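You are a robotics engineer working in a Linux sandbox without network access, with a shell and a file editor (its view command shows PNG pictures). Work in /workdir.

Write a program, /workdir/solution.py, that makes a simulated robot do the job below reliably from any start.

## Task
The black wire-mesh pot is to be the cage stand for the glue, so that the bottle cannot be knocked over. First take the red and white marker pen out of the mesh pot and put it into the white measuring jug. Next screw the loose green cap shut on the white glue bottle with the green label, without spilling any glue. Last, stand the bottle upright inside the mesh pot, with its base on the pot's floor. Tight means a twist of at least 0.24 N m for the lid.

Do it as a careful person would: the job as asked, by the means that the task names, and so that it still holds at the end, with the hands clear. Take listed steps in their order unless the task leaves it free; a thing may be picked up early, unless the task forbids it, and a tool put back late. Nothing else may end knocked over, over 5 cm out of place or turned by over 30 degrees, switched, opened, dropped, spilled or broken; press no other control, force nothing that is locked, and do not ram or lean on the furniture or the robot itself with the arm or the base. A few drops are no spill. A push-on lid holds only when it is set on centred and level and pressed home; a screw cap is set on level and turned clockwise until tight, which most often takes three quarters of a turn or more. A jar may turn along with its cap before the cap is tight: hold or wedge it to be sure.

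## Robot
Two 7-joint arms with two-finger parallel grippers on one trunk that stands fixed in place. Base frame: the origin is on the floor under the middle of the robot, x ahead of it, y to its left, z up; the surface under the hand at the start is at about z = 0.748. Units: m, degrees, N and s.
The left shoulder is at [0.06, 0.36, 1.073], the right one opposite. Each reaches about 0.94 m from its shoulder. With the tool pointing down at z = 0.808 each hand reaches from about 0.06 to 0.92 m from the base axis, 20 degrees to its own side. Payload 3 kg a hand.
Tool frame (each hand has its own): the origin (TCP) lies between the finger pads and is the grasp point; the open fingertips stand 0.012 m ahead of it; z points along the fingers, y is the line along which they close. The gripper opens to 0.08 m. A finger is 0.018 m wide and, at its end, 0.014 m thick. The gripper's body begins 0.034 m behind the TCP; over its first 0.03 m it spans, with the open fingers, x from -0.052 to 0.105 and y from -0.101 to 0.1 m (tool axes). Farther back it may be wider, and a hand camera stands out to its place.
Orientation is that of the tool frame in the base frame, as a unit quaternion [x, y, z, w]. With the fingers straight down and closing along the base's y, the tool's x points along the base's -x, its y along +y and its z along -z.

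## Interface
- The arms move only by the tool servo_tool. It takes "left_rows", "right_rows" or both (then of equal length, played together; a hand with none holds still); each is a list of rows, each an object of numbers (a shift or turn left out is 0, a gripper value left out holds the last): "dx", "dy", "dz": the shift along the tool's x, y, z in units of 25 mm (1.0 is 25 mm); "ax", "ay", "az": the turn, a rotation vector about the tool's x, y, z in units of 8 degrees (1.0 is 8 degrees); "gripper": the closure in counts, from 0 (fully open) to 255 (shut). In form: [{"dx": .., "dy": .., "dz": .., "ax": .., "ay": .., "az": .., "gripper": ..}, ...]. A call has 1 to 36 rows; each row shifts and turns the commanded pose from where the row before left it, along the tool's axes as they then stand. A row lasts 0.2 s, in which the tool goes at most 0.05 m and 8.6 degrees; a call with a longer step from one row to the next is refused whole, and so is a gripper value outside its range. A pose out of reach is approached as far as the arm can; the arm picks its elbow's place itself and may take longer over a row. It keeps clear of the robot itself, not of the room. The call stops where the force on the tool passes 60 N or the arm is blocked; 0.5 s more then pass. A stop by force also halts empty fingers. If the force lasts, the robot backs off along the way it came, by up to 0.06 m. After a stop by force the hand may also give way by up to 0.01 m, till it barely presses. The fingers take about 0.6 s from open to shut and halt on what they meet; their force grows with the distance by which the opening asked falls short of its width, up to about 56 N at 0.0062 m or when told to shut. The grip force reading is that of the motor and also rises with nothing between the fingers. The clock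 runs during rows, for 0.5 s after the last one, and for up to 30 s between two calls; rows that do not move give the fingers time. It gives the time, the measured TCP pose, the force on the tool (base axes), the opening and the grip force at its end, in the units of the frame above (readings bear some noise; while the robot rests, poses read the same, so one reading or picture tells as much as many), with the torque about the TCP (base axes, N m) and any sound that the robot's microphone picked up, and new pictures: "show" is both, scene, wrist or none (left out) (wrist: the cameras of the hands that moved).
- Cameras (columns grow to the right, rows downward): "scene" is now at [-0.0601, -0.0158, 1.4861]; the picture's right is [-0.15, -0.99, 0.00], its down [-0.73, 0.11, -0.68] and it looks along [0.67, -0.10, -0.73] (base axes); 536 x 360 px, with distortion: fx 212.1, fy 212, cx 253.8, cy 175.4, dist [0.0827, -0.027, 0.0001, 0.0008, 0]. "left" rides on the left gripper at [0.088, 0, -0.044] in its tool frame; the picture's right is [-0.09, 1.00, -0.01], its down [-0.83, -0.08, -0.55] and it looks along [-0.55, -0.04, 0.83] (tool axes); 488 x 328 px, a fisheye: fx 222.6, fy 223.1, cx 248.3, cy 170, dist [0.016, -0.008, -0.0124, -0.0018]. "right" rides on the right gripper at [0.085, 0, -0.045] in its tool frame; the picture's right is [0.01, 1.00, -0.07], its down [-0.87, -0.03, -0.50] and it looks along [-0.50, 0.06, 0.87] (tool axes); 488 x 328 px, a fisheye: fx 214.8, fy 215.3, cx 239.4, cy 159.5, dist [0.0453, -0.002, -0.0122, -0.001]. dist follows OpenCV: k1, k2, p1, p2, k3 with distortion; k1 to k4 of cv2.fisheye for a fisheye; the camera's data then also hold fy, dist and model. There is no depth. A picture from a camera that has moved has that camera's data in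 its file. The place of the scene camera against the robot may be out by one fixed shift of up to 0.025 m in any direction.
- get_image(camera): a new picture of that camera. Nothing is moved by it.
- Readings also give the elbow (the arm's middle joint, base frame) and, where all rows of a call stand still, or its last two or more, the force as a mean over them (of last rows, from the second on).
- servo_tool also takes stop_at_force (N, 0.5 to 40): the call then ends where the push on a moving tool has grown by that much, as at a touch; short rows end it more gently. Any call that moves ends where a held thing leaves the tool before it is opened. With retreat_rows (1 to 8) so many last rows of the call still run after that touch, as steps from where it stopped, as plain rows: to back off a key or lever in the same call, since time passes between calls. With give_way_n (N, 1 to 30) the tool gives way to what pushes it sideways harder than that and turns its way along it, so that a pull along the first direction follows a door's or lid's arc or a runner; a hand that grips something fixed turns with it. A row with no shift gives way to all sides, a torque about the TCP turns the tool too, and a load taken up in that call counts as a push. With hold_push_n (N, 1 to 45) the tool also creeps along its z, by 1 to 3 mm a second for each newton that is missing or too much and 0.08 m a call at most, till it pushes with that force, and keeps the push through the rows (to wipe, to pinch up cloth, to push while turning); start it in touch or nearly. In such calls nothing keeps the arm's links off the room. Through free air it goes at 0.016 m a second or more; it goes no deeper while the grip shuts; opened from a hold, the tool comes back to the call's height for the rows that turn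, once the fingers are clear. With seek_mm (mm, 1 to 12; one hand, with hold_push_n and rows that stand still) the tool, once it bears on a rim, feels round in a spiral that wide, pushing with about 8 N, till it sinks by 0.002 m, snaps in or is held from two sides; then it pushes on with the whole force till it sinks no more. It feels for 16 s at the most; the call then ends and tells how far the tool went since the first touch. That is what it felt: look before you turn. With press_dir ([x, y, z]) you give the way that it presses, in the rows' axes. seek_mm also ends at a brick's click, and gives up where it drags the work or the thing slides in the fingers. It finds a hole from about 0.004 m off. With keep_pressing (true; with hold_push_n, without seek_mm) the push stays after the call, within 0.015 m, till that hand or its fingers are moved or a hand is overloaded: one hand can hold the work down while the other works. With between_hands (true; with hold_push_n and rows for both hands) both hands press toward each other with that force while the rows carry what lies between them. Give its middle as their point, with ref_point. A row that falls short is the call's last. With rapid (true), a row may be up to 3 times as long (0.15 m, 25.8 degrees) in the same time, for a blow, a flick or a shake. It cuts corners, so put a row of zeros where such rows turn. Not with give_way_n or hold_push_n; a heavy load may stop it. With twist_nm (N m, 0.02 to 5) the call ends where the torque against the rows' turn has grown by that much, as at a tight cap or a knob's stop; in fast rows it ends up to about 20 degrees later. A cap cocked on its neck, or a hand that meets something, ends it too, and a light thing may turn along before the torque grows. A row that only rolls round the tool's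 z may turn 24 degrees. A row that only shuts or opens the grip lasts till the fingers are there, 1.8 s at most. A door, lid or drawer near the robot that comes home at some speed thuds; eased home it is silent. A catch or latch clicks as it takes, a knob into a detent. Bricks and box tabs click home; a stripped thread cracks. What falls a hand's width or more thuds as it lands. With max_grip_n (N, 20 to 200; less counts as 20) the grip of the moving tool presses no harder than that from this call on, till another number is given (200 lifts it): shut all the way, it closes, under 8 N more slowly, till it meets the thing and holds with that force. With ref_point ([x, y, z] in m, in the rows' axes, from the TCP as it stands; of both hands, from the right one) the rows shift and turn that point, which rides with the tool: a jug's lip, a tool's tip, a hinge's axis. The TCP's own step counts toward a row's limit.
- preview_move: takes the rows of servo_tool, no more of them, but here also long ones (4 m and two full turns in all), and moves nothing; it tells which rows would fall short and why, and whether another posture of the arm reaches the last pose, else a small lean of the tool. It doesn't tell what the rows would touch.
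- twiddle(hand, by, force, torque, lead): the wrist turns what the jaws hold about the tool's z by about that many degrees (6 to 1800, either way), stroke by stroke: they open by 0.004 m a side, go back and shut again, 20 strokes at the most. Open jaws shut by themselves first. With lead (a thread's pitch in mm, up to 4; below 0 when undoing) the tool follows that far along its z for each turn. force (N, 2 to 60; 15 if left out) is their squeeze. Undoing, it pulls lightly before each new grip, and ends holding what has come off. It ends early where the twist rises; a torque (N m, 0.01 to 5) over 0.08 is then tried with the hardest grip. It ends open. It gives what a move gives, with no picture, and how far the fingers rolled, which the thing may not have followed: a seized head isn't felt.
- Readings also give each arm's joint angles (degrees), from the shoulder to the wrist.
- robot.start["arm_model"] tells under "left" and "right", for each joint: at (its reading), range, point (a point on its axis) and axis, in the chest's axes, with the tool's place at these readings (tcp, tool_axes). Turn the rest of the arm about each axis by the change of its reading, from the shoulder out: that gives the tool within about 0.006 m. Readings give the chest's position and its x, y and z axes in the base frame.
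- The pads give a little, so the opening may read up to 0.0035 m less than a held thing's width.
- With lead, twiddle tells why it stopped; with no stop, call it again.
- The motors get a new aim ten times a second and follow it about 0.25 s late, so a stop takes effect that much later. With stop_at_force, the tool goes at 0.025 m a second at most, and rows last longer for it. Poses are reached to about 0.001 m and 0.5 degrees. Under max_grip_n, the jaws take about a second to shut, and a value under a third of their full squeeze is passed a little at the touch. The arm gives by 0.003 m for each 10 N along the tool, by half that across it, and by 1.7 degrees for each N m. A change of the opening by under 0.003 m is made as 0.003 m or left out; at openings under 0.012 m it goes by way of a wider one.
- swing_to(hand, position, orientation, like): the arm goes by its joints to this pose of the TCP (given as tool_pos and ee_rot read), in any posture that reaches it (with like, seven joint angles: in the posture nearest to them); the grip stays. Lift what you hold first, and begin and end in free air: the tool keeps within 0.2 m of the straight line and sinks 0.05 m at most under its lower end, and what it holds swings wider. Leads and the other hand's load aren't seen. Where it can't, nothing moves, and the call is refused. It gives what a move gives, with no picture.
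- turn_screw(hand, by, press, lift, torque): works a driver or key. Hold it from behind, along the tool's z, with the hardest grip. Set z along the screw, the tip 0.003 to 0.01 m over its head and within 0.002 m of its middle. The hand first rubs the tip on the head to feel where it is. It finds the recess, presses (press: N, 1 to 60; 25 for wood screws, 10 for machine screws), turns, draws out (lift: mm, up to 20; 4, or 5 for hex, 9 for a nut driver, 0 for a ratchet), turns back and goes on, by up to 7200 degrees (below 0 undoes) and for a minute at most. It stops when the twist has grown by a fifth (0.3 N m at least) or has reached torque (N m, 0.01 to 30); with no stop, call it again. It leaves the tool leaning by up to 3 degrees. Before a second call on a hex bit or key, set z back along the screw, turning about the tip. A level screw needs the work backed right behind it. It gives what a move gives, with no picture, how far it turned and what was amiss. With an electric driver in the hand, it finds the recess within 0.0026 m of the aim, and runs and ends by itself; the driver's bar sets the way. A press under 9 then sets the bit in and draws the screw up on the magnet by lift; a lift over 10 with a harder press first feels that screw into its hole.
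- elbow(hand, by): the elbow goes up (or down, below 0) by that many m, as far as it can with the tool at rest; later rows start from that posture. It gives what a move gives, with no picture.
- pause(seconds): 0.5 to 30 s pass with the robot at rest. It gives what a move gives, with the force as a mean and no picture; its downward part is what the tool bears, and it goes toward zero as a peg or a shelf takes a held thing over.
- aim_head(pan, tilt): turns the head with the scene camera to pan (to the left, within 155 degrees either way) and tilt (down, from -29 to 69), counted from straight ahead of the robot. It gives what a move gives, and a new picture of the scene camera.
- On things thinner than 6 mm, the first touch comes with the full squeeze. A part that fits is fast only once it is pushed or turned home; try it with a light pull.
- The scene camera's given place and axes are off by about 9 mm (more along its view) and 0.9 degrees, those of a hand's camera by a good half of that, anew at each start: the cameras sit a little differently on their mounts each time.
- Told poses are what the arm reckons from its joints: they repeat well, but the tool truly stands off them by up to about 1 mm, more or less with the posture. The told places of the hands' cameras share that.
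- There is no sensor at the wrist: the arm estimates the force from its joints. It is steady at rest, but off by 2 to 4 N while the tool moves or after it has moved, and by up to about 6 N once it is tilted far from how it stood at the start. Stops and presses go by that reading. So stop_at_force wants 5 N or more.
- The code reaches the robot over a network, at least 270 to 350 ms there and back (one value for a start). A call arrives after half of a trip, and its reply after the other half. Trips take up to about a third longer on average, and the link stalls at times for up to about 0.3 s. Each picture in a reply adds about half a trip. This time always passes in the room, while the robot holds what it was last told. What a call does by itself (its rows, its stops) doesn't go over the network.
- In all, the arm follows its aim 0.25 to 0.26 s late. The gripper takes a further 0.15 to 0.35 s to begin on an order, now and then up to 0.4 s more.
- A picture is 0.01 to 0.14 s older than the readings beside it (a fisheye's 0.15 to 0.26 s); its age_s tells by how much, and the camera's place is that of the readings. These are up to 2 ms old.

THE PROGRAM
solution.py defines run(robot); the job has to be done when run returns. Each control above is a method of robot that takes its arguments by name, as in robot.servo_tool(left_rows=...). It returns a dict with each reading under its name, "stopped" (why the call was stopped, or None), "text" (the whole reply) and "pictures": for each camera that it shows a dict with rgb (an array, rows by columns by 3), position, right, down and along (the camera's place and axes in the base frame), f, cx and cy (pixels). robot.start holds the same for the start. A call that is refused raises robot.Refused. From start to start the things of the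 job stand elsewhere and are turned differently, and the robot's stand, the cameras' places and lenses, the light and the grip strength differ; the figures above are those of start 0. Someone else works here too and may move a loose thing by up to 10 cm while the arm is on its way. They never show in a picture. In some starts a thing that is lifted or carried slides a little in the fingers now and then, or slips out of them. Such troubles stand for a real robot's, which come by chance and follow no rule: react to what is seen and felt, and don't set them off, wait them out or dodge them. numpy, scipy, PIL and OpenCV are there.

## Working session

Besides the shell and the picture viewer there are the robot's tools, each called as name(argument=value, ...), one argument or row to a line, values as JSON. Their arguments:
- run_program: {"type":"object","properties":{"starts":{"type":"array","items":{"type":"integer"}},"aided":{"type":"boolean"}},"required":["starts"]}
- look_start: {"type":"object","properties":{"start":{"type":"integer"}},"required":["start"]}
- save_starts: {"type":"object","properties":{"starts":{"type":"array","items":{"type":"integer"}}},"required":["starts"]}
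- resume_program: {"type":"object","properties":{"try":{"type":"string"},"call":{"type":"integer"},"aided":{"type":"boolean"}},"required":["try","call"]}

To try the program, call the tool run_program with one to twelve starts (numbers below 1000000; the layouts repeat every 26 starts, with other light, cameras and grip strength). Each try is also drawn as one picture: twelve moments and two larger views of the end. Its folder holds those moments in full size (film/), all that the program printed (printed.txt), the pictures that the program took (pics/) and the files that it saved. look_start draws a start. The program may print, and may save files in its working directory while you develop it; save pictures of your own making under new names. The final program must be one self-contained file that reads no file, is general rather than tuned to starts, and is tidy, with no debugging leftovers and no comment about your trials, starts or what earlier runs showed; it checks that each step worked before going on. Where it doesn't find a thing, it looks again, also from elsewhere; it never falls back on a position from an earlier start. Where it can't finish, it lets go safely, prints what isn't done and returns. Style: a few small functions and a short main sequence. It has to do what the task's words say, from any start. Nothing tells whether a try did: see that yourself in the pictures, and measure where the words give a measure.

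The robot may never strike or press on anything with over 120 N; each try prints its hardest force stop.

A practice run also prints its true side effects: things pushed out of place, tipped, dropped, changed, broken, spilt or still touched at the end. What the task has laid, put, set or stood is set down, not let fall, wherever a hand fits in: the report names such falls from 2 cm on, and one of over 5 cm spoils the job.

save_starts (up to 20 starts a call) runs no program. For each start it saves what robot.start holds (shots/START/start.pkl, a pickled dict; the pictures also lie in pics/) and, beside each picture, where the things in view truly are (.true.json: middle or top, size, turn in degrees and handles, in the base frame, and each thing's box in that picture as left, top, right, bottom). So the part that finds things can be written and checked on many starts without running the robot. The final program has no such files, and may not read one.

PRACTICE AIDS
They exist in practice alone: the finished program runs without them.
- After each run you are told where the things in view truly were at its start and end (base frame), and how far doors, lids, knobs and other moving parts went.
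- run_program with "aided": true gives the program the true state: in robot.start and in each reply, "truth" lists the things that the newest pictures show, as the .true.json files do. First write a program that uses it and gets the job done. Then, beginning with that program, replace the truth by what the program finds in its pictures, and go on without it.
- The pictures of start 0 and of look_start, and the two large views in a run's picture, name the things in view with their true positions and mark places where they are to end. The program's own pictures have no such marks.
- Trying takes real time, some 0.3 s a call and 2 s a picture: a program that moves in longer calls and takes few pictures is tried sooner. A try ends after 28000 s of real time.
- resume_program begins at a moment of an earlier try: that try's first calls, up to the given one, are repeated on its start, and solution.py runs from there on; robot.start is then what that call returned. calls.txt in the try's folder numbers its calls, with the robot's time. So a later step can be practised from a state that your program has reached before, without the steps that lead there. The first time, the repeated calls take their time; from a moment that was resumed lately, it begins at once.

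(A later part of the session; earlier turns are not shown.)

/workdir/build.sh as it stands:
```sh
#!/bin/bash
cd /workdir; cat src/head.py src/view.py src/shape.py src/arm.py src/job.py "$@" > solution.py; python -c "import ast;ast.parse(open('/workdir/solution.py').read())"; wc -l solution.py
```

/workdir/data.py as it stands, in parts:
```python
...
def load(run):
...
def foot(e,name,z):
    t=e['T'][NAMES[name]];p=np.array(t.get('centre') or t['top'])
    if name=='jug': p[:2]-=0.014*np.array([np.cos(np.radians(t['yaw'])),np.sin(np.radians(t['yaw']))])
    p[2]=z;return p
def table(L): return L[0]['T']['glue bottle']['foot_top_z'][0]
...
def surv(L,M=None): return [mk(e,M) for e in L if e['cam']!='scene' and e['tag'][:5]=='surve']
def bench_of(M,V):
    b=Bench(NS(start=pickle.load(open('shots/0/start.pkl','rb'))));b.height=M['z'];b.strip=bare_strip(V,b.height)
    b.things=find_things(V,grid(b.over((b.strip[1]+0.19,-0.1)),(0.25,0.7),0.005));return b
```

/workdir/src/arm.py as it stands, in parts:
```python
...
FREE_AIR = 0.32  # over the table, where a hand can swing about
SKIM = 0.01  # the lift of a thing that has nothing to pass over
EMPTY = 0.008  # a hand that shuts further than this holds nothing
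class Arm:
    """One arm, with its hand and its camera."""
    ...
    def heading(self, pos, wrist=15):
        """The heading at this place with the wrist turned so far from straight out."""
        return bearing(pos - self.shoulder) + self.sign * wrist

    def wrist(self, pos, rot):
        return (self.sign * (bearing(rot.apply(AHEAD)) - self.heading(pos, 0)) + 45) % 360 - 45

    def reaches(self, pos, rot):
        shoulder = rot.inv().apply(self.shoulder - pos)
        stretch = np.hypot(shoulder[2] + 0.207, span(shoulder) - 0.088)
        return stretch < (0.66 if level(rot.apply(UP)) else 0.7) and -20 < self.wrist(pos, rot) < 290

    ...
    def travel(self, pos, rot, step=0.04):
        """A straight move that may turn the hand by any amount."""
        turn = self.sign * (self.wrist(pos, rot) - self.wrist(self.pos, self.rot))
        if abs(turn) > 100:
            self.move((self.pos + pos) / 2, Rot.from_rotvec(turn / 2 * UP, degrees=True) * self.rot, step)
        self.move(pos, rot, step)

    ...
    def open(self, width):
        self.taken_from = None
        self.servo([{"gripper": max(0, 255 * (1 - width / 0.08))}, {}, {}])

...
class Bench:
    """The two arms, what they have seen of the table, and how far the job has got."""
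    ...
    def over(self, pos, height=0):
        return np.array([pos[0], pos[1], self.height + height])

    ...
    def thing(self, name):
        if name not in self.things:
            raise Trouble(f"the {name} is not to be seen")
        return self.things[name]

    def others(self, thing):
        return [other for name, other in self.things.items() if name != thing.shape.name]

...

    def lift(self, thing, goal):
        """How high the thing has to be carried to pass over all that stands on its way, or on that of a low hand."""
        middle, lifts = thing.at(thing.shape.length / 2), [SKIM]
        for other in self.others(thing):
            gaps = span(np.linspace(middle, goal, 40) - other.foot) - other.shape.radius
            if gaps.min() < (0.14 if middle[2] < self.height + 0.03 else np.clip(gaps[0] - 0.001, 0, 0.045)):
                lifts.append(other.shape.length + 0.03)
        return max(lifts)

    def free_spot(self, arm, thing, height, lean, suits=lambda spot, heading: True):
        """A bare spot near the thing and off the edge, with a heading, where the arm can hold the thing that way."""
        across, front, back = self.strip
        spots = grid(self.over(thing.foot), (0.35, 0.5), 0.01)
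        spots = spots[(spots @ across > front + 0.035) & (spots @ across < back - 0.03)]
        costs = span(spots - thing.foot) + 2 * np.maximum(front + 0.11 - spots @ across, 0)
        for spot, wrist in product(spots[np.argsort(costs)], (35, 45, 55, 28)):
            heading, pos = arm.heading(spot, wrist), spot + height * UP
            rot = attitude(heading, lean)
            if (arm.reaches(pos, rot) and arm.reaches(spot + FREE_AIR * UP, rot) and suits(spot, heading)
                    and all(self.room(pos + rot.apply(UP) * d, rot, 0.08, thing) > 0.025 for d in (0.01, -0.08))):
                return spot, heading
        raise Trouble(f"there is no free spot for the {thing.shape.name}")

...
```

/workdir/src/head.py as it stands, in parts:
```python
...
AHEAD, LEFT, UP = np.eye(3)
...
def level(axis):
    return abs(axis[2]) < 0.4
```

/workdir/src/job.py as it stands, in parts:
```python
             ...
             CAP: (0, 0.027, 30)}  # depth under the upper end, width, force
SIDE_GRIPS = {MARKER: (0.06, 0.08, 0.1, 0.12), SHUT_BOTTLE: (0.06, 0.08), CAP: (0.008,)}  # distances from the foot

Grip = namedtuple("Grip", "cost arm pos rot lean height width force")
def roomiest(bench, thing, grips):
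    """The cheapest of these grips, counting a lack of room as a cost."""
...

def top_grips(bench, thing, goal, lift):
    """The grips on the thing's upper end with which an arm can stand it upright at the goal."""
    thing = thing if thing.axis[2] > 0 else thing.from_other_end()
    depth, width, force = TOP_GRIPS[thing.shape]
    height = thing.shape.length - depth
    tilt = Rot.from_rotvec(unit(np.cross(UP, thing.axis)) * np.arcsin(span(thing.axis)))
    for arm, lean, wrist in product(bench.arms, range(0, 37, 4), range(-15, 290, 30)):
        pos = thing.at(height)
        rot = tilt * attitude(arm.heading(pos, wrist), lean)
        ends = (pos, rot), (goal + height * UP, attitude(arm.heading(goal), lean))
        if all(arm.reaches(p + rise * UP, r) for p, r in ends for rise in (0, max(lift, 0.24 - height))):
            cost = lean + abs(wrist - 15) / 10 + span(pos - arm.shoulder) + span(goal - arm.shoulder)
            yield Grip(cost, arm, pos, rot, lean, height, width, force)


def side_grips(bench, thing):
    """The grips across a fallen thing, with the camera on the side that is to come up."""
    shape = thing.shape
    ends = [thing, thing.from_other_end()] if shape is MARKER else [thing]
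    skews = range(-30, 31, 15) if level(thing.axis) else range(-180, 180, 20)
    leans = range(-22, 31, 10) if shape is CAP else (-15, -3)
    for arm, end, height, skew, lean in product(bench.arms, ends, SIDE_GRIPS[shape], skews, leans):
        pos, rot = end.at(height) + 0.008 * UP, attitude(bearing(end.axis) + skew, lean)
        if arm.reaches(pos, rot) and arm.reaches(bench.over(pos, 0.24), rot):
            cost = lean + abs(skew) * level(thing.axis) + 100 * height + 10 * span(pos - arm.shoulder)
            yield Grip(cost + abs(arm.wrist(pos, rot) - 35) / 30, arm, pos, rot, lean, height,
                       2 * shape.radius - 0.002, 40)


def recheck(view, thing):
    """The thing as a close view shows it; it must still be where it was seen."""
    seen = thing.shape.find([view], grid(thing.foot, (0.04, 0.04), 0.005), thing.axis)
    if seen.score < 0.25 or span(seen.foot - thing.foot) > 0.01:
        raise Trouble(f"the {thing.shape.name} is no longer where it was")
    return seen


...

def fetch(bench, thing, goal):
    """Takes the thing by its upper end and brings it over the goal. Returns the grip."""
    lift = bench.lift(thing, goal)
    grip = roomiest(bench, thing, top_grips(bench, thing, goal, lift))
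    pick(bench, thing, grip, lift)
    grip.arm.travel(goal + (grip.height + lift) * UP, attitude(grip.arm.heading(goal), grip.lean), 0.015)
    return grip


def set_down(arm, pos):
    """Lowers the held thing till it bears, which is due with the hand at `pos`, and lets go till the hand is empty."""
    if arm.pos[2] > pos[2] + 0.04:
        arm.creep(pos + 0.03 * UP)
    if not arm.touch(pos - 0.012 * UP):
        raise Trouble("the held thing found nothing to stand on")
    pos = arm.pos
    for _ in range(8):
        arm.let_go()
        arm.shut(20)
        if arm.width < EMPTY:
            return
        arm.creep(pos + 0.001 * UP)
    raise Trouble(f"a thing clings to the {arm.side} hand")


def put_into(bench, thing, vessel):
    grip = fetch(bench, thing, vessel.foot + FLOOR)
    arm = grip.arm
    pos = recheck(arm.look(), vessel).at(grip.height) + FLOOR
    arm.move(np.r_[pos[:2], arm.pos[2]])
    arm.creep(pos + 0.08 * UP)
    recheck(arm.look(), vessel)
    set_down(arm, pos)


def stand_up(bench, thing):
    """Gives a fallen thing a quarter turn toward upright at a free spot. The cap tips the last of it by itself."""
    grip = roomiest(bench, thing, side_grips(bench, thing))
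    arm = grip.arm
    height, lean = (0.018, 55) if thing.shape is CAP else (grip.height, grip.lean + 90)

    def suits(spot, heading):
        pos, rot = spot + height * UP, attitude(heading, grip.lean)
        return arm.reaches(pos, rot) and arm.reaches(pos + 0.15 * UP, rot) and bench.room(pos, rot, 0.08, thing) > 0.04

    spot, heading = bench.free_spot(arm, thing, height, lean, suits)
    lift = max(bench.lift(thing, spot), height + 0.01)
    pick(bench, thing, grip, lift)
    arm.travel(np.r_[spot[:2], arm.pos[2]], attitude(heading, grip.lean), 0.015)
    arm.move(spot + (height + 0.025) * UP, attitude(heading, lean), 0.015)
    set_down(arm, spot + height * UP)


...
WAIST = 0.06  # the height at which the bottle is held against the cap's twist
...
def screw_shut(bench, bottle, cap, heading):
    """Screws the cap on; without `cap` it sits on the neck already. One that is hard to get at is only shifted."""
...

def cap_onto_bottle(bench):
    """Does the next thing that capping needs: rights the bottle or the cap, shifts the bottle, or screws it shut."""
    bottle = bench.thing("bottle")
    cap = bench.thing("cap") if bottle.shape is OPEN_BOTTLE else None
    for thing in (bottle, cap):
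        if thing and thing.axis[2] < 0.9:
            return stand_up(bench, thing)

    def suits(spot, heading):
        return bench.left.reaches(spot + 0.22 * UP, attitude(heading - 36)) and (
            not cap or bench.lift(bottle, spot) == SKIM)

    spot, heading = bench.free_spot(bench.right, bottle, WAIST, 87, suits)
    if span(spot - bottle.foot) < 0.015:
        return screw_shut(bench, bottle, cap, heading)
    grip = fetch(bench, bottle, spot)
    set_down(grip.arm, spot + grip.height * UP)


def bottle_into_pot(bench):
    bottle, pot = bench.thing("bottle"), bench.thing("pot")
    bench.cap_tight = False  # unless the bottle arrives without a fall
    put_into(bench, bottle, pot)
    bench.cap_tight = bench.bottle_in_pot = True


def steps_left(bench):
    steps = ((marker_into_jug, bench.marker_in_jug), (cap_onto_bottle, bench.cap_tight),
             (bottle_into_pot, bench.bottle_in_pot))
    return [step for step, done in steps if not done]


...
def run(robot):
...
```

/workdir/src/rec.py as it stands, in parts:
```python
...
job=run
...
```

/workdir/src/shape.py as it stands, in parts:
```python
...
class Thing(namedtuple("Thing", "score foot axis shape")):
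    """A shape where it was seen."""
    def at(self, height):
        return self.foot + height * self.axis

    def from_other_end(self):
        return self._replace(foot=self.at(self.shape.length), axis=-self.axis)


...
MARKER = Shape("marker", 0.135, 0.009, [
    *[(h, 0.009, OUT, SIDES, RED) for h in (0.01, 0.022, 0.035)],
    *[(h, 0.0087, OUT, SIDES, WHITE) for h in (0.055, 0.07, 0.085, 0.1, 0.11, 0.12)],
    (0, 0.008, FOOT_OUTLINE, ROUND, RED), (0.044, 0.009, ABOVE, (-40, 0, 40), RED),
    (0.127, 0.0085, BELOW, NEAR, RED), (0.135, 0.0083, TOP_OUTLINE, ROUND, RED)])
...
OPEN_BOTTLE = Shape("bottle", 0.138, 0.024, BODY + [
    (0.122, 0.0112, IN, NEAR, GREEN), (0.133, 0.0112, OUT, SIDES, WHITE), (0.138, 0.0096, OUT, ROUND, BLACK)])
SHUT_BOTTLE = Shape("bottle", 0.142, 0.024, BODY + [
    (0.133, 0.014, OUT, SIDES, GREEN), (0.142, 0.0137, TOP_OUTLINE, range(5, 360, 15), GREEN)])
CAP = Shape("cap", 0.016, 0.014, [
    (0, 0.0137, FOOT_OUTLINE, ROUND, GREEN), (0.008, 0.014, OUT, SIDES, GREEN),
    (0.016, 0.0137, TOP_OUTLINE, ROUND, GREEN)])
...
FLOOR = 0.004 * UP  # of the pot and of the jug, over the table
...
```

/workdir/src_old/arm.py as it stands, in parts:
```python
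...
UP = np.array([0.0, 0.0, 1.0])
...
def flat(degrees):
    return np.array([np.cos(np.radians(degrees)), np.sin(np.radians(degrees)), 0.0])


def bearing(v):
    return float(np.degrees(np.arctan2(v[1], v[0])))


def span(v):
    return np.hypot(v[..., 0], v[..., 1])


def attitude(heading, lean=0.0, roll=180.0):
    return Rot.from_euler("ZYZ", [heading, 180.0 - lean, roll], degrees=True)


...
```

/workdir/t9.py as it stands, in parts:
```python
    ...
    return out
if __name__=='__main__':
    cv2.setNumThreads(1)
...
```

```bash
cd /workdir && python - <<'E'
p='/workdir/src/arm.py';s=open(p).read()
s=s.replace('SKIM = 0.01  # the lift of a thing that has nothing to pass over','SKIM = 0.025  # the least lift: more than a thing can slide in the fingers, so that it never drags')
a=s.index('    def lift(self, thing, goal):');b=s.index('    def free_spot(')
s=s[:a]+'''    def lift(self, thing, *way):
        """How high the thing has to be carried to pass over all that stands on its way, or on that of a low hand."""
        middle, lifts = thing.at(thing.shape.length / 2), [SKIM]
        for other in self.others(thing):
            gaps = span(np.linspace([middle, *way[:-1]], way, 40) - other.foot) - other.shape.radius
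            if gaps.min() < (0.14 if middle[2] < self.height + 0.03 else np.clip(gaps[0, 0] - 0.001, 0, 0.045)):
                lifts.append(other.shape.length + 0.03)
        return max(lifts)

    def inland(self, places):
        """The nearest places where a thing that falls will stay on the table."""
        across, front, _ = self.strip
        return places + np.maximum(front + 0.12 - places @ across, 0)[..., None] * across

'''+s[b:]
s=s.replace('2 * np.maximum(front + 0.11 - spots @ across, 0)','2 * span(self.inland(spots) - spots)')
open(p,'w').write(s)
p='/workdir/src/job.py';s=open(p).read()
s=s.replace('''def top_grips(bench, thing, goal, lift):
    """The grips on the thing's upper end with which an arm can stand it upright at the goal."""''','''def top_grips(bench, thing, way, lift):
    """The grips on the thing's upper end with which an arm can carry it upright along this way."""''')
s=s.replace('''        ends = (pos, rot), (goal + height * UP, attitude(arm.heading(goal), lean))
        if all(arm.reaches(p + rise * UP, r) for p, r in ends for''','''        poses = [(pos, rot)] + [(place + height * UP, attitude(arm.heading(place), lean)) for place in way]
        if all(arm.reaches(p + rise * UP, r) for p, r in poses for''').replace('span(goal - arm.shoulder)','span(way[-1] - arm.shoulder)')
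a=s.index('def fetch(');b=s.index('def set_down(')
s=s[:a]+'''def fetch(bench, thing, *way):
    """Takes the thing by its upper end and carries it over these places. Returns the grip."""
    lift = bench.lift(thing, *way)
    grip = roomiest(bench, thing, top_grips(bench, thing, way, lift))
    pick(bench, thing, grip, lift)
    for place in way:
        grip.arm.travel(place + (grip.height + lift) * UP, attitude(grip.arm.heading(place), grip.lean), 0.015)
    return grip


'''+s[b:]
s=s.replace('fetch(bench, thing, vessel.foot + FLOOR)','fetch(bench, thing, bench.inland(bench.over(thing.foot)), bench.inland(vessel.foot), vessel.foot + FLOOR)')
s=s.replace('not cap or bench.lift(bottle, spot) == SKIM)','not cap or span(spot - cap.foot) > 0.12 and bench.lift(bottle, spot) == SKIM)')
open(p,'w').write(s)
E
cat > t5.py <<'E'
from data import *
import os
from multiprocessing import Pool
def scene(run):
    L=load(run)
    if os.path.exists('cal/'+run[5:]): M=pickle.load(open('cal/'+run[5:],'rb'));E=L
    else: M=L[0]['cal'];E=[e for e in L if e['sv']==1]
    b=bench_of(M,surv(E,M));N={v:k for k,v in globals().items() if isinstance(v,Shape)}
    return dict(z=b.height,strip=b.strip,things={n:(*t[:3],N[t.shape]) for n,t in b.things.items()})
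if __name__=='__main__':
    R={}
    for r in ['runs/'+c[4:] for c in sorted(glob.glob('cal/*'))]+sorted(glob.glob('runs/01[67]*')): R[int(r.split('start')[1])%26]=r
    cv2.setNumThreads(1)
    pickle.dump(dict(zip(R,Pool(2).map(scene,R.values()))),open('scenes.pkl','wb'));print(sorted(R))
E
python t5.py
cat > plan.py <<'E'
# offline planning dry run: executes the step logic with teleporting things
from data import *
import data as D, sys
S=pickle.load(open('scenes.pkl','rb'));START=pickle.load(open('shots/0/start.pkl','rb'))
def bench(k):
    b=Bench(NS(start=START));s=S[k];b.height=s['z'];b.strip=s['strip'];b.things={n:Thing(*t[:3],getattr(D,t[3])) for n,t in s['things'].items()};return b
def dry(b):
    out=[];st={}
    def pick(bench,thing,grip,lift): st['t']=thing;st['g']=grip;st['turn']=False;out.append(f"{thing.shape.name[0]}:{grip.arm.side[0]}{grip.lean}/{grip.cost:.0f}^{lift*100:.0f}")
    def set_down(arm,pos):
        t=st['t'];n=t.shape.name;f=b.over(pos);out[-1]+=f'>{span(f-t.foot)*100:.0f}'
        if span(f-b.things['jug'].foot)<0.02: del b.things[n];b.marker_in_jug=True;return
        ax=UP
        if n=='cap' and t.axis[2]<0.9:
            turn=55-st['g'].lean
            if t.axis[2]<-0.5: ax=flat(st['h']) if turn>70 else -UP
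            else: ax=UP if turn>40 else flat(st['h'])
            if ax[2]<0.9: f=f+(0.014 if level(ax) else 0.008)*UP-0.008*ax
        b.things[n]=t._replace(foot=f+np.r_[np.random.normal(0,0.001,2),0],axis=ax)
    def hold(right,bottle,h): out.append(f'H{h:.0f}e{(bottle.foot@b.strip[0]-b.strip[1])*100:.0f}')
    def tight(*a): b.things.pop('cap',None);b.things['bottle']=b.things['bottle']._replace(shape=SHUT_BOTTLE)
    def mv(s,pos,rot=None,*a,**k):
        if rot is not None: st['h']=bearing(rot.apply(AHEAD))
    D.pick,D.set_down,D.hold_bottle,D.turn_tight=pick,set_down,hold,tight;D.set_cap_on=lambda *a:0;D.recheck=lambda v,t:t
    Arm.travel=Arm.move=Arm.creep=mv;Arm.look=lambda s:0
    for i in range(12):
        if not steps_left(b): return True,out
        try: steps_left(b)[0](b)
        except Trouble as e: return False,out+[str(e)]
    return False,out
if __name__=='__main__':
    for k in sorted(S): ok,o=dry(bench(k));print(k,ok,*o)
E
time python plan.py
```

```text
[0, 1, 2, 3, 4, 5, 6, 8, 9, 10, 11, 12, 13, 14, 15, 16, 17, 18, 19, 20, 21, 22, 23, 24, 25]
0 False the marker is not to be seen
1 True m:r28/29^18>41 b:r0/1^2>2 c:l0/1^13 H-12e11 b:l16/18^13>16
2 True m:r4/5^18>42 b:r0/1^2>6 c:l0/1^13 H-5e10 b:r4/5^13>16
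3 True m:r0/1^18>24 b:r0/1^2>7 c:l0/1^2 H-5e12 b:r0/1^13>18
4 False the marker is not to be seen
5 False the marker is not to be seen
6 True m:r0/1^18>21 b:l0/1^2>6 c:l0/1^17 H7e15 b:r20/22^13>28
8 False the marker is not to be seen
9 True m:r0/1^18>29 c:l0/1^2 H-8e18 b:r0/1^13>19
10 True m:r32/34^18>40 b:l0/1^2>8 c:l0/4^17 H11e12 b:l16/18^13>16
11 True m:r4/5^18>23 b:r0/1^2>6 c:l0/1^2 H-8e12 b:r4/6^13>17
12 False the marker is not to be seen
13 False the marker is not to be seen
14 True m:r4/5^18>33 b:l0/1^2>9 c:l0/1^17 H10e12 b:l16/18^13>21
15 True m:l12/17^18>18 b:l0/1^2>13 c:l0/4^17 H13e13 b:l0/1^13>13
16 True m:r0/1^18>21 b:l0/1^2>2 c:l0/1^2 H0e12 b:r0/1^13>36
17 False the marker is not to be seen
18 True m:r0/1^18>27 c:l0/4^17 H8e12 b:r0/1^13>36
19 False the marker is not to be seen
20 True m:r0/1^18>15 b:l16/18^2>5 c:l0/1^2 H-6e16 b:r16/18^13>17
21 True m:r0/1^18>22 b:l0/1^2>2 c:l0/1^17 H-1e12 b:r16/17^13>22
22 False the marker is not to be seen
23 False the marker is not to be seen
24 True m:r0/1^18>33 c:l0/1^2 H-1e14 b:r0/2^13>16
25 False the marker is not to be seen
real	0m5.360s
user	0m5.444s
sys	0m0.088s
```

```bash
cd /workdir && sed -i "s/e\['sv'\]==1/e['sv']==0/" t5.py && sed -i 's/(0.14 if middle/(0.115 if middle/' src/arm.py && sed -i 's/span(spot - cap.foot) > 0.12/span(spot - cap.foot) > 0.145/;s/max(bench.lift(thing, spot), height/max(bench.lift(thing, grip.pos, spot), height/' src/job.py && python t5.py && python plan.py && cat > plan2.py <<'E'
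from plan import *
from collections import Counter
rng=np.random.default_rng(1)
def free(b,n,p,r):
    a,f,k=b.strip
    return f+min(r,0.04)<p@a<k+0.02 and all(span(p-o.foot)>r+o.shape.radius+0.005 for m,o in b.things.items() if m!=n and (n,m) not in(('jug','handle'),('pot','marker')))
for mode in sys.argv[1:]:
  C=Counter()
  for k in list(S)*6:
    b=bench(k);T=b.things
    while True:
        d=flat(rng.uniform(0,360))
        if mode in T:
            sh=d*rng.uniform(0.03,0.1)
            if not free(b,mode,T[mode].foot+sh,T[mode].shape.radius): continue
            for n in {'jug':['jug','handle'],'pot':['pot','marker']}.get(mode,[mode]): T[n]=T[n]._replace(foot=T[n].foot+sh)
        elif mode=='lm':
            p=T['pot'].foot+(T['jug'].foot-T['pot'].foot)*rng.uniform()+d*0.09
            if not all(free(b,'marker',p+d*x,0.01) for x in(-0.065,0,0.065)): continue
            T['marker']=T['marker']._replace(foot=p-d*0.067+0.009*UP,axis=d)
        elif mode in('ic','sc'):
            p=b.inland(T['bottle'].foot)+LEFT*rng.uniform(0,0.22)+d*rng.uniform(0,0.11)
            if not free(b,'cap',p,0.014): continue
            d=flat(rng.uniform(0,360))
            T['cap']=T['cap']._replace(foot=p+0.016*UP,axis=-UP) if mode=='ic' else T['cap']._replace(foot=p+0.014*UP,axis=d)
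        elif mode=='lb':
            p=T['pot'].foot+(T['bottle'].foot-T['pot'].foot)*rng.uniform()+d*0.09
            if not all(free(b,'bottle',p+d*x,0.024) for x in(-0.05,0,0.05)): continue
            T['bottle']=Thing(1,p-d*0.07+0.024*UP,d,SHUT_BOTTLE);del T['cap'],T['marker'];b.marker_in_jug=True
        break
    ok,o=dry(b);C['ok' if ok else o[-1]]+=1
  print(mode,dict(C))
E
time python plan2.py jug pot bottle cap lm ic sc lb
```

```text
[0, 1, 2, 3, 4, 5, 6, 8, 9, 10, 11, 12, 13, 14, 15, 16, 17, 18, 19, 20, 21, 22, 23, 24, 25]
0 True m:r0/1^18>38 b:l0/1^2>9 c:l0/1^2 H-5e6 b:l0/1^13>16
1 True m:r28/29^18>41 b:r0/1^2>2 c:l0/1^2 H-12e11 b:l16/18^13>16
2 True m:r4/5^18>42 b:r0/1^2>6 c:l0/1^13 H-5e10 b:r4/5^13>16
3 True m:r0/1^18>24 b:r0/1^2>7 c:l0/1^2 H-5e12 b:r0/1^13>18
4 True m:r4/5^18>30 b:l0/1^2>11 c:l0/1^2 H-3e5 b:l0/1^13>11
5 True m:r0/1^18>39 b:l0/1^2>15 c:l0/1^2 H-9e6 b:l0/1^13>11
6 True m:r0/1^18>21 b:l0/1^2>6 c:l0/1^2 H7e15 b:r20/22^13>28
8 True m:r20/22^18>36 b:l0/1^2>6 c:l0/1^2 H-3e12 b:r20/22^13>15
9 True m:r0/1^18>29 c:l0/1^2 H-8e18 b:r0/1^13>19
10 True m:r32/34^18>41 b:l0/1^2>9 c:l0/1^2 H10e13 b:l16/18^13>15
11 True m:r4/5^18>23 b:r0/1^2>6 c:l0/1^2 H-8e12 b:r4/6^13>17
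12 True m:r0/2^18>30 b:l4/6^2>4 c:l0/1^2 H-2e14 b:l12/14^13>17
13 True m:r0/1^18>23 b:r0/1^2>7 c:l0/1^2 H-11e14 b:r0/1^13>19
14 True m:r4/5^18>33 b:l0/1^2>9 c:l0/1^2 H10e12 b:l16/18^13>21
15 True m:l12/17^18>18 b:l0/1^2>14 c:l0/1^2 H5e13 b:l0/1^13>12
16 True m:r0/1^18>21 b:l0/1^2>2 c:l0/1^2 H0e12 b:r0/1^13>36
17 True m:r0/1^18>47 b:r0/2^2>4 c:l0/1^2 H-9e17 b:r0/1^13>15
18 True m:r0/1^18>27 b:l0/1^2>2 c:l0/1^2 H-1e12 b:r0/1^13>34
19 True m:r28/39^18>20 b:l0/1^2>10 c:l0/1^2 H-5e12 b:r20/22^13>21
20 True m:r0/1^18>15 b:l16/18^2>5 c:l0/1^2 H-5e16 b:r16/18^13>17
21 True m:r0/1^18>22 b:l0/1^2>2 c:l0/1^2 H-1e12 b:r16/17^13>22
22 True m:r0/1^18>13 b:r0/1^2>15 b:r0/1^2>2 c:l0/1^2 H-11e11 b:r0/1^13>30
23 True m:r0/1^18>32 b:r0/1^2>10 c:l0/1^2 H-13e14 b:r0/1^13>20
24 True m:r0/1^18>33 c:l0/1^2 H-1e14 b:r0/2^13>16
25 True m:r0/1^18>19 c:l0/1^2 H-1e17 b:r8/10^13>45
Still running in the background as job /tmp/bash_jobs.1000/16a8fddd42dc (pid 4405).
```

```bash
tail -8 /tmp/bash_jobs.1000/16a8fddd42dc/stdout; cat /tmp/bash_jobs.1000/16a8fddd42dc/stderr
```

```text
jug {'ok': 150}
pot {'ok': 139, 'there is no free spot for the bottle': 4, 'no hand gets at the marker': 7}
bottle {'ok': 147, 'there is no free spot for the bottle': 3}
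cap {'ok': 146, 'there is no free spot for the bottle': 4}
lm {'ok': 109, 'no hand gets at the marker': 39, 'there is no free spot for the marker': 2}
ic {'ok': 128, 'no hand gets at the cap': 20, 'there is no free spot for the cap': 2}
sc {'ok': 125, 'no hand gets at the cap': 25}
lb {'ok': 108, 'no hand gets at the bottle': 41, 'there is no free spot for the bottle': 1}

real	9m44.794s
user	9m41.823s
sys	0m2.915s
```

```bash
cd /workdir && python - <<'E'
p='/workdir/src/job.py';s=open(p).read()
a=s.index('def cap_onto_bottle(');b=s.index('def bottle_into_pot(')
s=s[:a]+'''def cap_onto_bottle(bench):
    """Does the next thing that capping needs: rights or shifts the bottle, rights the cap, or screws it on."""
    bottle = bench.thing("bottle")
    cap = bench.thing("cap") if bottle.shape is OPEN_BOTTLE else None
    if level(bottle.axis):
        return stand_up(bench, bottle)

    def suits(spot, heading):
        return bench.left.reaches(spot + 0.22 * UP, attitude(heading - 36)) and (
            not cap or span(spot - cap.foot) > 0.145 and bench.lift(bottle, spot) < 0.06)

    spot, heading = bench.free_spot(bench.right, bottle, WAIST, 87, suits)
    if span(spot - bottle.foot) > 0.015:
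        grip = fetch(bench, bottle, spot)
        set_down(grip.arm, spot + grip.height * UP)
    elif cap and cap.axis[2] < 0.9:
        stand_up(bench, cap)
    else:
        screw_shut(bench, bottle, cap, heading)


'''+s[b:]
a=s.index('def side_grips(');b=s.index('def recheck(')
s=s[:a]+'''def side_grips(bench, thing):
    """The grips across a fallen thing, with the camera on the side that is to come up."""
    width = 2 * thing.shape.radius - 0.002
    ends = [thing, thing.from_other_end()] if thing.shape is MARKER else [thing]
    skews = range(-30, 31, 15) if level(thing.axis) else range(-180, 180, 20)
    for arm, end, height, skew, lean in product(bench.arms, ends, SIDE_GRIPS[thing.shape], skews, range(-20, 50, 16)):
        pos, rot = end.at(height) + 0.008 * UP, attitude(bearing(end.axis) + skew, lean)
        if arm.reaches(pos, rot) and arm.reaches(bench.over(pos, 0.24), rot):
            awkward = abs(skew) * level(thing.axis) + abs(arm.wrist(pos, rot) - 35) / 30 + 10 * span(pos - arm.shoulder)
            yield Grip(awkward + lean + 100 * (height + (lean > 0)), arm, pos, rot, lean, height, width, 40)


'''+s[b:]
s=s.replace('MARKER: (0.06, 0.08, 0.1, 0.12), SHUT_BOTTLE: (0.06, 0.08)','MARKER: (0.012, 0.06, 0.08, 0.1, 0.123), SHUT_BOTTLE: (0.015, 0.06, 0.085)')
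s=s.replace('100 * (height + (lean > 0))','100 * (height + (lean > 0 or height < 0.05))')
s=s.replace('''    height, lean = (0.018, 55) if thing.shape is CAP else (grip.height, grip.lean + 90)
''','''    height, lean = grip.height, grip.lean + 90
    if thing.shape is CAP:
        height, lean = 0.018, 57
    elif lean > 90 or height < 0.05:  # from such a grip it can only be laid where there is more room
        height, lean = grip.pos[2] - bench.height, grip.lean
''')
open(p,'w').write(s)
p='/workdir/plan.py';s=open(p).read()
s=s.replace("        if n=='cap' and","""        g=st['g']
        if n!='cap' and level(t.axis) and (g.lean>0 or g.height<0.05): ax=flat(st['h']);f=f+t.shape.radius*UP-g.height*ax
        if n=='cap' and""").replace('turn=55','turn=57')
open(p,'w').write(s)
p='/workdir/plan2.py';s=open(p).read()
s=s.replace("ok,o=dry(b);","T0=dict(T);ok,o=dry(b);ok or F.append((mode,k,T0,o));").replace("rng=np","F=[];rng=np")+"pickle.dump(F,open('fail_'+sys.argv[1]+'.pkl','wb'))\n"
s=s.replace("T0=dict(T)","T0={n:(t.foot,t.axis,t.shape.length,t.shape.radius) for n,t in T.items()}")
open(p,'w').write(s)
E
cat > src/inj.py <<'E'

def inject(REC):
    import json
    b=[t for t in REC.start['truth'] if t['name']=='glue bottle'][0]['centre']
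    LAY={1:(.67,-.1),2:(.65,-.06),3:(.59,-.01),6:(.75,.18),7:(.66,.07),9:(.75,-.02),11:(.65,-.03),14:(.63,.15),16:(.64,.07),20:(.8,0),21:(.72,.1),23:(.78,-.15),5:(.6,.2),13:(.73,-.13),25:(.718,.085)}
    k=min(LAY,key=lambda k:np.hypot(*np.subtract(LAY[k],b[:2])))
    what,tilt,drop=FAULTS[k];st={'n':0};r=REC._r
    def hook(name,tag,kw):
        if name!='servo_tool' or st.get('done'): return
        key={'marker':'marker_into_jug/put_into/fetch/travel','cap':'set_cap_on/travel','bottle':'bottle_into_pot/put_into/fetch/travel','cock':'set_cap_on/creep'}[what]
        side='left_rows' if 'left_rows' in kw else 'right_rows';rows=kw[side]
        if key not in tag or (len(rows)<9 and what!='cock'): return
        st['done']=1;print('INJECT',what,tilt)
        if what=='cock': return r.servo_tool(**{side:[{'ay':tilt/16}]*2+[{'dx':-0.016*np.radians(tilt)/0.025}]})
        r.servo_tool(**{side:rows[:len(rows)//(3 if what=='bottle' else 2)]})
        n=int(abs(tilt)/8)+1
        r.servo_tool(**{side:[{'dz':drop/0.1}]*4+[{'ay':tilt/8/n}]*n+[{},{},{'gripper':0},{},{},{},{}]+[{'ay':-tilt/8/n}]*n+[{'dz':-drop/0.1}]*4})
        return r.servo_tool(**{side:[{'gripper':255},{},{},{}]},max_grip_n=200)
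    REC.hook=hook
FAULTS={1:('marker',20,0.05),3:('marker',-20,0),9:('marker',-15,0.05),23:('marker',20,0.05),
 2:('cap',70,0),6:('cap',-60,0),7:('cap',40,0),11:('cap',-40,0),14:('cap',-90,0),21:('cap',20,0),
 16:('bottle',0,0),25:('bottle',-25,0)}
E
./build.sh src/rec.py src/inj.py; (python plan2.py lm ic sc lb > p1.txt 2>&1 &) ; (python plan2.py pot bottle cap > p2.txt 2>&1 &)
```

```text
886 solution.py
```

run_program(
  starts=[1,3,9,23,6,7,11,14,16,25],
  aided=true,
)

```text
start 1: the program ran to its end; ended at 1383 s after 633 calls; force stops 0; side effects: none; picture: runs/018_start1/film.png
truly, at the start (base frame, m): marker pen middle [0.823, 0.02, 0.826], turned -50.0 degrees; measuring jug middle [0.662, -0.371, 0.827], turned -58.0 degrees; glue bottle middle [0.672, -0.103, 0.824], turned 119.0 degrees; pen pot top [0.807, 0.015, 0.759], turned -156.0 degrees; lid middle [0.7, 0.246, 0.763], turned -94.0 degrees; pen pot middle [0.807, 0.015, 0.804], turned -156.0 degrees
truly, at the end (base frame, m): marker pen middle [0.651, -0.357, 0.826], turned 145.0 degrees; measuring jug middle [0.662, -0.371, 0.827], turned -58.0 degrees; glue bottle middle [0.804, 0.015, 0.828], turned 129.0 degrees; pen pot top [0.807, 0.015, 0.759], turned -156.0 degrees; rinsing bowl middle [0.885, -0.483, 0.785], turned -145.0 degrees; sponge middle [0.87, -0.339, 0.774]
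truly, parts that move: heat tool switch slides from 0 (shut) to 14 (open) mm: 0 at the start, 0 to 0 on the way, 0 at the end; paint box lid turns from 0 (shut) to 122 (open) degrees: 122 at the start, 122 to 122 on the way, 122 at the end
Trouble: a thing slipped out of the right hand at [0.8223 0.0179 0.996 ]
INJECT marker 20
Trouble: a thing slipped out of the right hand at [ 0.7517 -0.1783  1.0559]
Trouble: a thing slipped out of the right hand at [ 0.7312 -0.177   0.8896]
Trouble: the marker is no longer where it was
The cap is tightened with 0.49 N m.
The job is done.

start 3: the program ran to its end; ended at 556 s after 250 calls; force stops 0; side effects: none; picture: runs/018_start3/film.png
truly, at the start (base frame, m): marker pen middle [0.584, -0.197, 0.813], turned 139.0 degrees; measuring jug middle [0.638, -0.417, 0.814], turned 131.0 degrees; glue bottle middle [0.59, -0.014, 0.811], turned 2.0 degrees; pen pot top [0.599, -0.189, 0.746], turned 33.0 degrees
truly, at the end (base frame, m): marker pen middle [0.717, -0.346, 0.774], turned 169.0 degrees; measuring jug middle [0.638, -0.417, 0.814], turned 131.0 degrees; glue bottle middle [0.59, -0.014, 0.811], turned 2.0 degrees; pen pot top [0.599, -0.189, 0.746], turned 33.0 degrees; pen pot middle [0.599, -0.189, 0.791], turned 33.0 degrees; sponge middle [0.792, -0.364, 0.762]; lid middle [0.669, 0.214, 0.75], turned -102.0 degrees; rinsing bowl middle [0.84, -0.542, 0.774], turned -63.0 degrees
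truly, parts that move: heat tool switch slides from 0 (shut) to 14 (open) mm: 0 at the start, 0 to 0 on the way, 0 at the end; paint box lid turns from 0 (shut) to 122 (open) degrees: 122 at the start, 122 to 122 on the way, 122 at the end
INJECT marker -20
Trouble: a thing slipped out of the right hand at [ 0.6419 -0.3301  1.0432]
Trouble: the marker is not to be seen
Trouble: the marker is not to be seen
Trouble: the marker is not to be seen
Trouble: the marker is not to be seen
Not done: marker into jug, cap onto bottle, bottle into pot

start 9: the program ran to its end; ended at 745 s after 312 calls; force stops 0; side effects: jug tipped; jug was pushed out of place; picture: runs/018_start9/film.png
truly, at the start (base frame, m): marker pen middle [0.64, -0.16, 0.82], turned 53.0 degrees; measuring jug middle [0.656, -0.463, 0.821], turned -141.0 degrees; glue bottle middle [0.747, -0.019, 0.818], turned 98.0 degrees; pen pot top [0.648, -0.175, 0.753], turned -54.0 degrees; lid middle [0.679, 0.189, 0.757], turned -113.0 degrees; pen pot middle [0.648, -0.175, 0.798], turned -54.0 degrees
truly, at the end (base frame, m): marker pen middle [0.739, -0.343, 0.759], turned -165.0 degrees; measuring jug middle [0.533, -0.311, 0.787], turned 16.0 degrees; glue bottle middle [0.747, -0.019, 0.818], turned 98.0 degrees; pen pot top [0.648, -0.175, 0.753], turned -54.0 degrees; pen pot middle [0.648, -0.175, 0.798], turned -54.0 degrees; lid middle [0.679, 0.189, 0.757], turned -113.0 degrees
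truly, parts that move: paint box lid turns from 0 (shut) to 122 (open) degrees: 122 at the start, 122 to 122 on the way, 122 at the end; heat tool switch slides from 0 (shut) to 14 (open) mm: 0 at the start, 0 to 0 on the way, 0 at the end
INJECT marker -15
Trouble: a thing slipped out of the right hand at [ 0.6706 -0.3234  1.0495]
Trouble: the held thing found nothing to stand on
Trouble: the jug is not to be seen
Trouble: the jug is not to be seen
Trouble: the jug is not to be seen
Trouble: the jug is not to be seen
Not done: marker into jug, cap onto bottle, bottle into pot

start 23: the program ran to its end; ended at 983 s after 458 calls; force stops 0; side effects: none; picture: runs/018_start23/film.png
truly, at the start (base frame, m): marker pen middle [0.564, -0.271, 0.818], turned 113.0 degrees; measuring jug middle [0.637, -0.583, 0.819], turned -2.0 degrees; glue bottle middle [0.776, -0.155, 0.815], turned -106.0 degrees; pen pot top [0.581, -0.271, 0.75], turned 6.0 degrees; pen pot middle [0.581, -0.271, 0.795], turned 6.0 degrees
truly, at the end (base frame, m): marker pen middle [0.62, -0.582, 0.818], turned 84.0 degrees; measuring jug middle [0.637, -0.583, 0.819], turned -2.0 degrees; glue bottle middle [0.578, -0.27, 0.819], turned -111.0 degrees; pen pot top [0.58, -0.271, 0.75], turned 7.0 degrees; lid middle [0.578, -0.27, 0.884], turned 21.0 degrees; pen pot middle [0.58, -0.271, 0.795], turned 7.0 degrees; sponge middle [0.817, -0.322, 0.765]; rinsing bowl middle [0.852, -0.513, 0.779], turned -35.0 degrees
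truly, parts that move: heat tool switch slides from 0 (shut) to 14 (open) mm: 0 at the start, 0 to 0 on the way, 0 at the end; paint box lid turns from 0 (shut) to 122 (open) degrees: 122 at the start, 122 to 122 on the way, 122 at the end; art book cover turns from 0 (shut) to 180 (open) degrees: -0 at the start, -0 to -0 on the way, -0 at the end
INJECT marker 20
Trouble: a thing slipped out of the right hand at [ 0.6214 -0.2722  1.0482]
The cap is tightened with 0.64 N m.
The job is done.

start 6: the program ran to its end; ended at 682 s after 338 calls; force stops 0; side effects: none; picture: runs/018_start6/film.png
truly, at the start (base frame, m): marker pen middle [0.742, -0.157, 0.816], turned -70.0 degrees; measuring jug middle [0.735, -0.358, 0.817], turned 139.0 degrees; glue bottle middle [0.747, 0.184, 0.813], turned 38.0 degrees; pen pot top [0.726, -0.156, 0.748], turned -177.0 degrees
truly, at the end (base frame, m): marker pen middle [0.746, -0.37, 0.816], turned -49.0 degrees; measuring jug middle [0.735, -0.358, 0.817], turned 139.0 degrees; glue bottle middle [0.726, -0.157, 0.817], turned 16.0 degrees; pen pot top [0.726, -0.156, 0.748], turned -177.0 degrees; lid middle [0.726, -0.157, 0.882], turned 28.0 degrees; pen pot middle [0.726, -0.156, 0.793], turned -177.0 degrees
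truly, parts that move: heat tool switch slides from 0 (shut) to 14 (open) mm: 0 at the start, 0 to 0 on the way, 0 at the end; paint box lid turns from 0 (shut) to 122 (open) degrees: 122 at the start, 122 to 122 on the way, 122 at the end; art book cover turns from 0 (shut) to 180 (open) degrees: -0 at the start, -0 to -0 on the way, -0 at the end
INJECT cap -60
The cap is tightened with 0.43 N m.
The job is done.

start 7: the program ran to its end; ended at 553 s after 245 calls; force stops 0; side effects: none; picture: runs/018_start7/film.png
truly, at the start (base frame, m): marker pen middle [0.67, -0.116, 0.83], turned 177.0 degrees; measuring jug middle [0.717, -0.421, 0.831], turned 105.0 degrees; glue bottle middle [0.658, 0.074, 0.827], turned 134.0 degrees; pen pot top [0.678, -0.101, 0.762], turned 70.0 degrees; pen pot middle [0.678, -0.101, 0.807], turned 70.0 degrees; lid middle [0.667, 0.287, 0.766], turned -36.0 degrees
truly, at the end (base frame, m): marker pen middle [0.824, -0.29, 0.767], turned 133.0 degrees; measuring jug middle [0.717, -0.421, 0.831], turned 105.0 degrees; glue bottle middle [0.658, 0.074, 0.827], turned 134.0 degrees; pen pot top [0.678, -0.101, 0.762], turned 70.0 degrees; lid middle [0.667, 0.287, 0.766], turned -36.0 degrees
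truly, parts that move: heat tool switch slides from 0 (shut) to 14 (open) mm: 0 at the start, 0 to 0 on the way, 0 at the end; paint box lid turns from 0 (shut) to 122 (open) degrees: 122 at the start, 122 to 122 on the way, 122 at the end
Trouble: a thing slipped out of the right hand at [ 0.7447 -0.2449  1.0589]
Trouble: there is no free spot for the marker
Trouble: there is no free spot for the marker
Trouble: there is no free spot for the marker
Trouble: there is no free spot for the marker
Not done: marker into jug, cap onto bottle, bottle into pot

start 11: the program ran to its end; ended at 1198 s after 573 calls; force stops 0; side effects: none; picture: runs/018_start11/film.png
truly, at the start (base frame, m): marker pen middle [0.8, -0.157, 0.828], turned 59.0 degrees; measuring jug middle [0.73, -0.388, 0.829], turned -107.0 degrees; glue bottle middle [0.654, -0.028, 0.825], turned 70.0 degrees; pen pot top [0.81, -0.171, 0.76], turned -48.0 degrees
truly, at the end (base frame, m): marker pen middle [0.736, -0.374, 0.828], turned 21.0 degrees; measuring jug middle [0.73, -0.388, 0.829], turned -107.0 degrees; glue bottle middle [0.81, -0.171, 0.829], turned 54.0 degrees; pen pot top [0.81, -0.17, 0.76], turned -48.0 degrees; lid middle [0.81, -0.171, 0.894], turned -89.0 degrees
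truly, parts that move: paint box lid turns from 0 (shut) to 122 (open) degrees: 122 at the start, 122 to 122 on the way, 122 at the end; heat tool switch slides from 0 (shut) to 14 (open) mm: 0 at the start, 0 to 0 on the way, 0 at the end; art book cover turns from 0 (shut) to 180 (open) degrees: -0 at the start, -0 to -0 on the way, -0 at the end
Trouble: a thing slipped out of the right hand at [ 0.8004 -0.1576  1.0428]
Trouble: the marker is no longer where it was
Trouble: the marker is no longer where it was
Trouble: a thing slipped out of the left hand at [0.7361 0.193  0.9411]
INJECT cap -40
The cap is tightened with 0.49 N m.
The job is done.

start 14: the program ran to its end; ended at 848 s after 413 calls; force stops 0; side effects: none; picture: runs/018_start14/film.png
truly, at the start (base frame, m): marker pen middle [0.758, -0.041, 0.815], turned 90.0 degrees; measuring jug middle [0.728, -0.389, 0.816], turned -88.0 degrees; glue bottle middle [0.631, 0.154, 0.813], turned 149.0 degrees; pen pot top [0.773, -0.048, 0.748], turned -16.0 degrees
truly, at the end (base frame, m): marker pen middle [0.725, -0.376, 0.815], turned 39.0 degrees; measuring jug middle [0.728, -0.389, 0.816], turned -88.0 degrees; glue bottle middle [0.771, -0.047, 0.817], turned 133.0 degrees; pen pot top [0.773, -0.048, 0.748], turned -16.0 degrees
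truly, parts that move: heat tool switch slides from 0 (shut) to 14 (open) mm: 0 at the start, 0 to 0 on the way, 0 at the end; paint box lid turns from 0 (shut) to 122 (open) degrees: 122 at the start, 122 to 122 on the way, 122 at the end; art book cover turns from 0 (shut) to 180 (open) degrees: -0 at the start, -0 to -0 on the way, -0 at the end
INJECT cap -90
Trouble: the rows must be a list of 1 to 36 entries
The cap is tightened with 0.53 N m.
The job is done.

start 16: the program ran to its end; ended at 969 s after 473 calls; force stops 0; side effects: none; picture: runs/018_start16/film.png
truly, at the start (base frame, m): marker pen middle [0.762, -0.291, 0.821], turned -166.0 degrees; measuring jug middle [0.612, -0.418, 0.822], turned 60.0 degrees; glue bottle middle [0.644, 0.067, 0.819], turned -88.0 degrees; pen pot top [0.765, -0.274, 0.754], turned 88.0 degrees; lid middle [0.651, 0.272, 0.758], turned -85.0 degrees; pen pot middle [0.765, -0.274, 0.799], turned 88.0 degrees
truly, at the end (base frame, m): marker pen middle [0.605, -0.433, 0.822], turned 172.0 degrees; measuring jug middle [0.612, -0.418, 0.822], turned 60.0 degrees; glue bottle middle [0.764, -0.273, 0.823], turned -116.0 degrees; pen pot top [0.765, -0.274, 0.754], turned 88.0 degrees; lid middle [0.764, -0.273, 0.887], turned -29.0 degrees; pen pot middle [0.765, -0.274, 0.799], turned 88.0 degrees; rinsing bowl middle [0.825, -0.429, 0.782], turned -145.0 degrees
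truly, parts that move: heat tool switch slides from 0 (shut) to 14 (open) mm: 0 at the start, 0 to 0 on the way, 0 at the end; paint box lid turns from 0 (shut) to 122 (open) degrees: 122 at the start, 122 to 122 on the way, 122 at the end; art book cover turns from 0 (shut) to 180 (open) degrees: -0 at the start, -0 to -0 on the way, -0 at the end
The cap is tightened with 0.72 N m.
INJECT bottle 0
Trouble: a thing slipped out of the right hand at [ 0.6976 -0.0489  1.0133]
The cap is tightened with 0.53 N m.
The job is done.

start 25: the program ran to its end; ended at 571 s after 275 calls; force stops 0; side effects: none; picture: runs/018_start25/film.png
truly, at the start (base frame, m): marker pen middle [0.79, -0.353, 0.814], turned 73.0 degrees; measuring jug middle [0.709, -0.517, 0.815], turned 2.0 degrees; glue bottle middle [0.718, 0.085, 0.811], turned 7.0 degrees; pen pot top [0.803, -0.364, 0.746], turned -33.0 degrees; lid middle [0.653, 0.276, 0.75], turned -66.0 degrees; pen pot middle [0.803, -0.364, 0.791], turned -33.0 degrees
truly, at the end (base frame, m): marker pen middle [0.69, -0.518, 0.814], turned 42.0 degrees; measuring jug middle [0.709, -0.517, 0.815], turned 2.0 degrees; glue bottle middle [0.802, -0.363, 0.815], turned -27.0 degrees; pen pot top [0.803, -0.364, 0.746], turned -33.0 degrees; lid middle [0.802, -0.363, 0.88], turned -18.0 degrees; pen pot middle [0.803, -0.364, 0.791], turned -33.0 degrees; felt pen middle [0.874, 0.45, 0.75], turned -87.0 degrees
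truly, parts that move: heat tool switch slides from 0 (shut) to 14 (open) mm: 0 at the start, 0 to 0 on the way, 0 at the end; paint box lid turns from 0 (shut) to 122 (open) degrees: 122 at the start, 122 to 122 on the way, 122 at the end; art book cover turns from 0 (shut) to 180 (open) degrees: -0 at the start, -0 to -0 on the way, -0 at the end
The cap is tightened with 0.62 N m.
INJECT bottle -25
The job is done.
```

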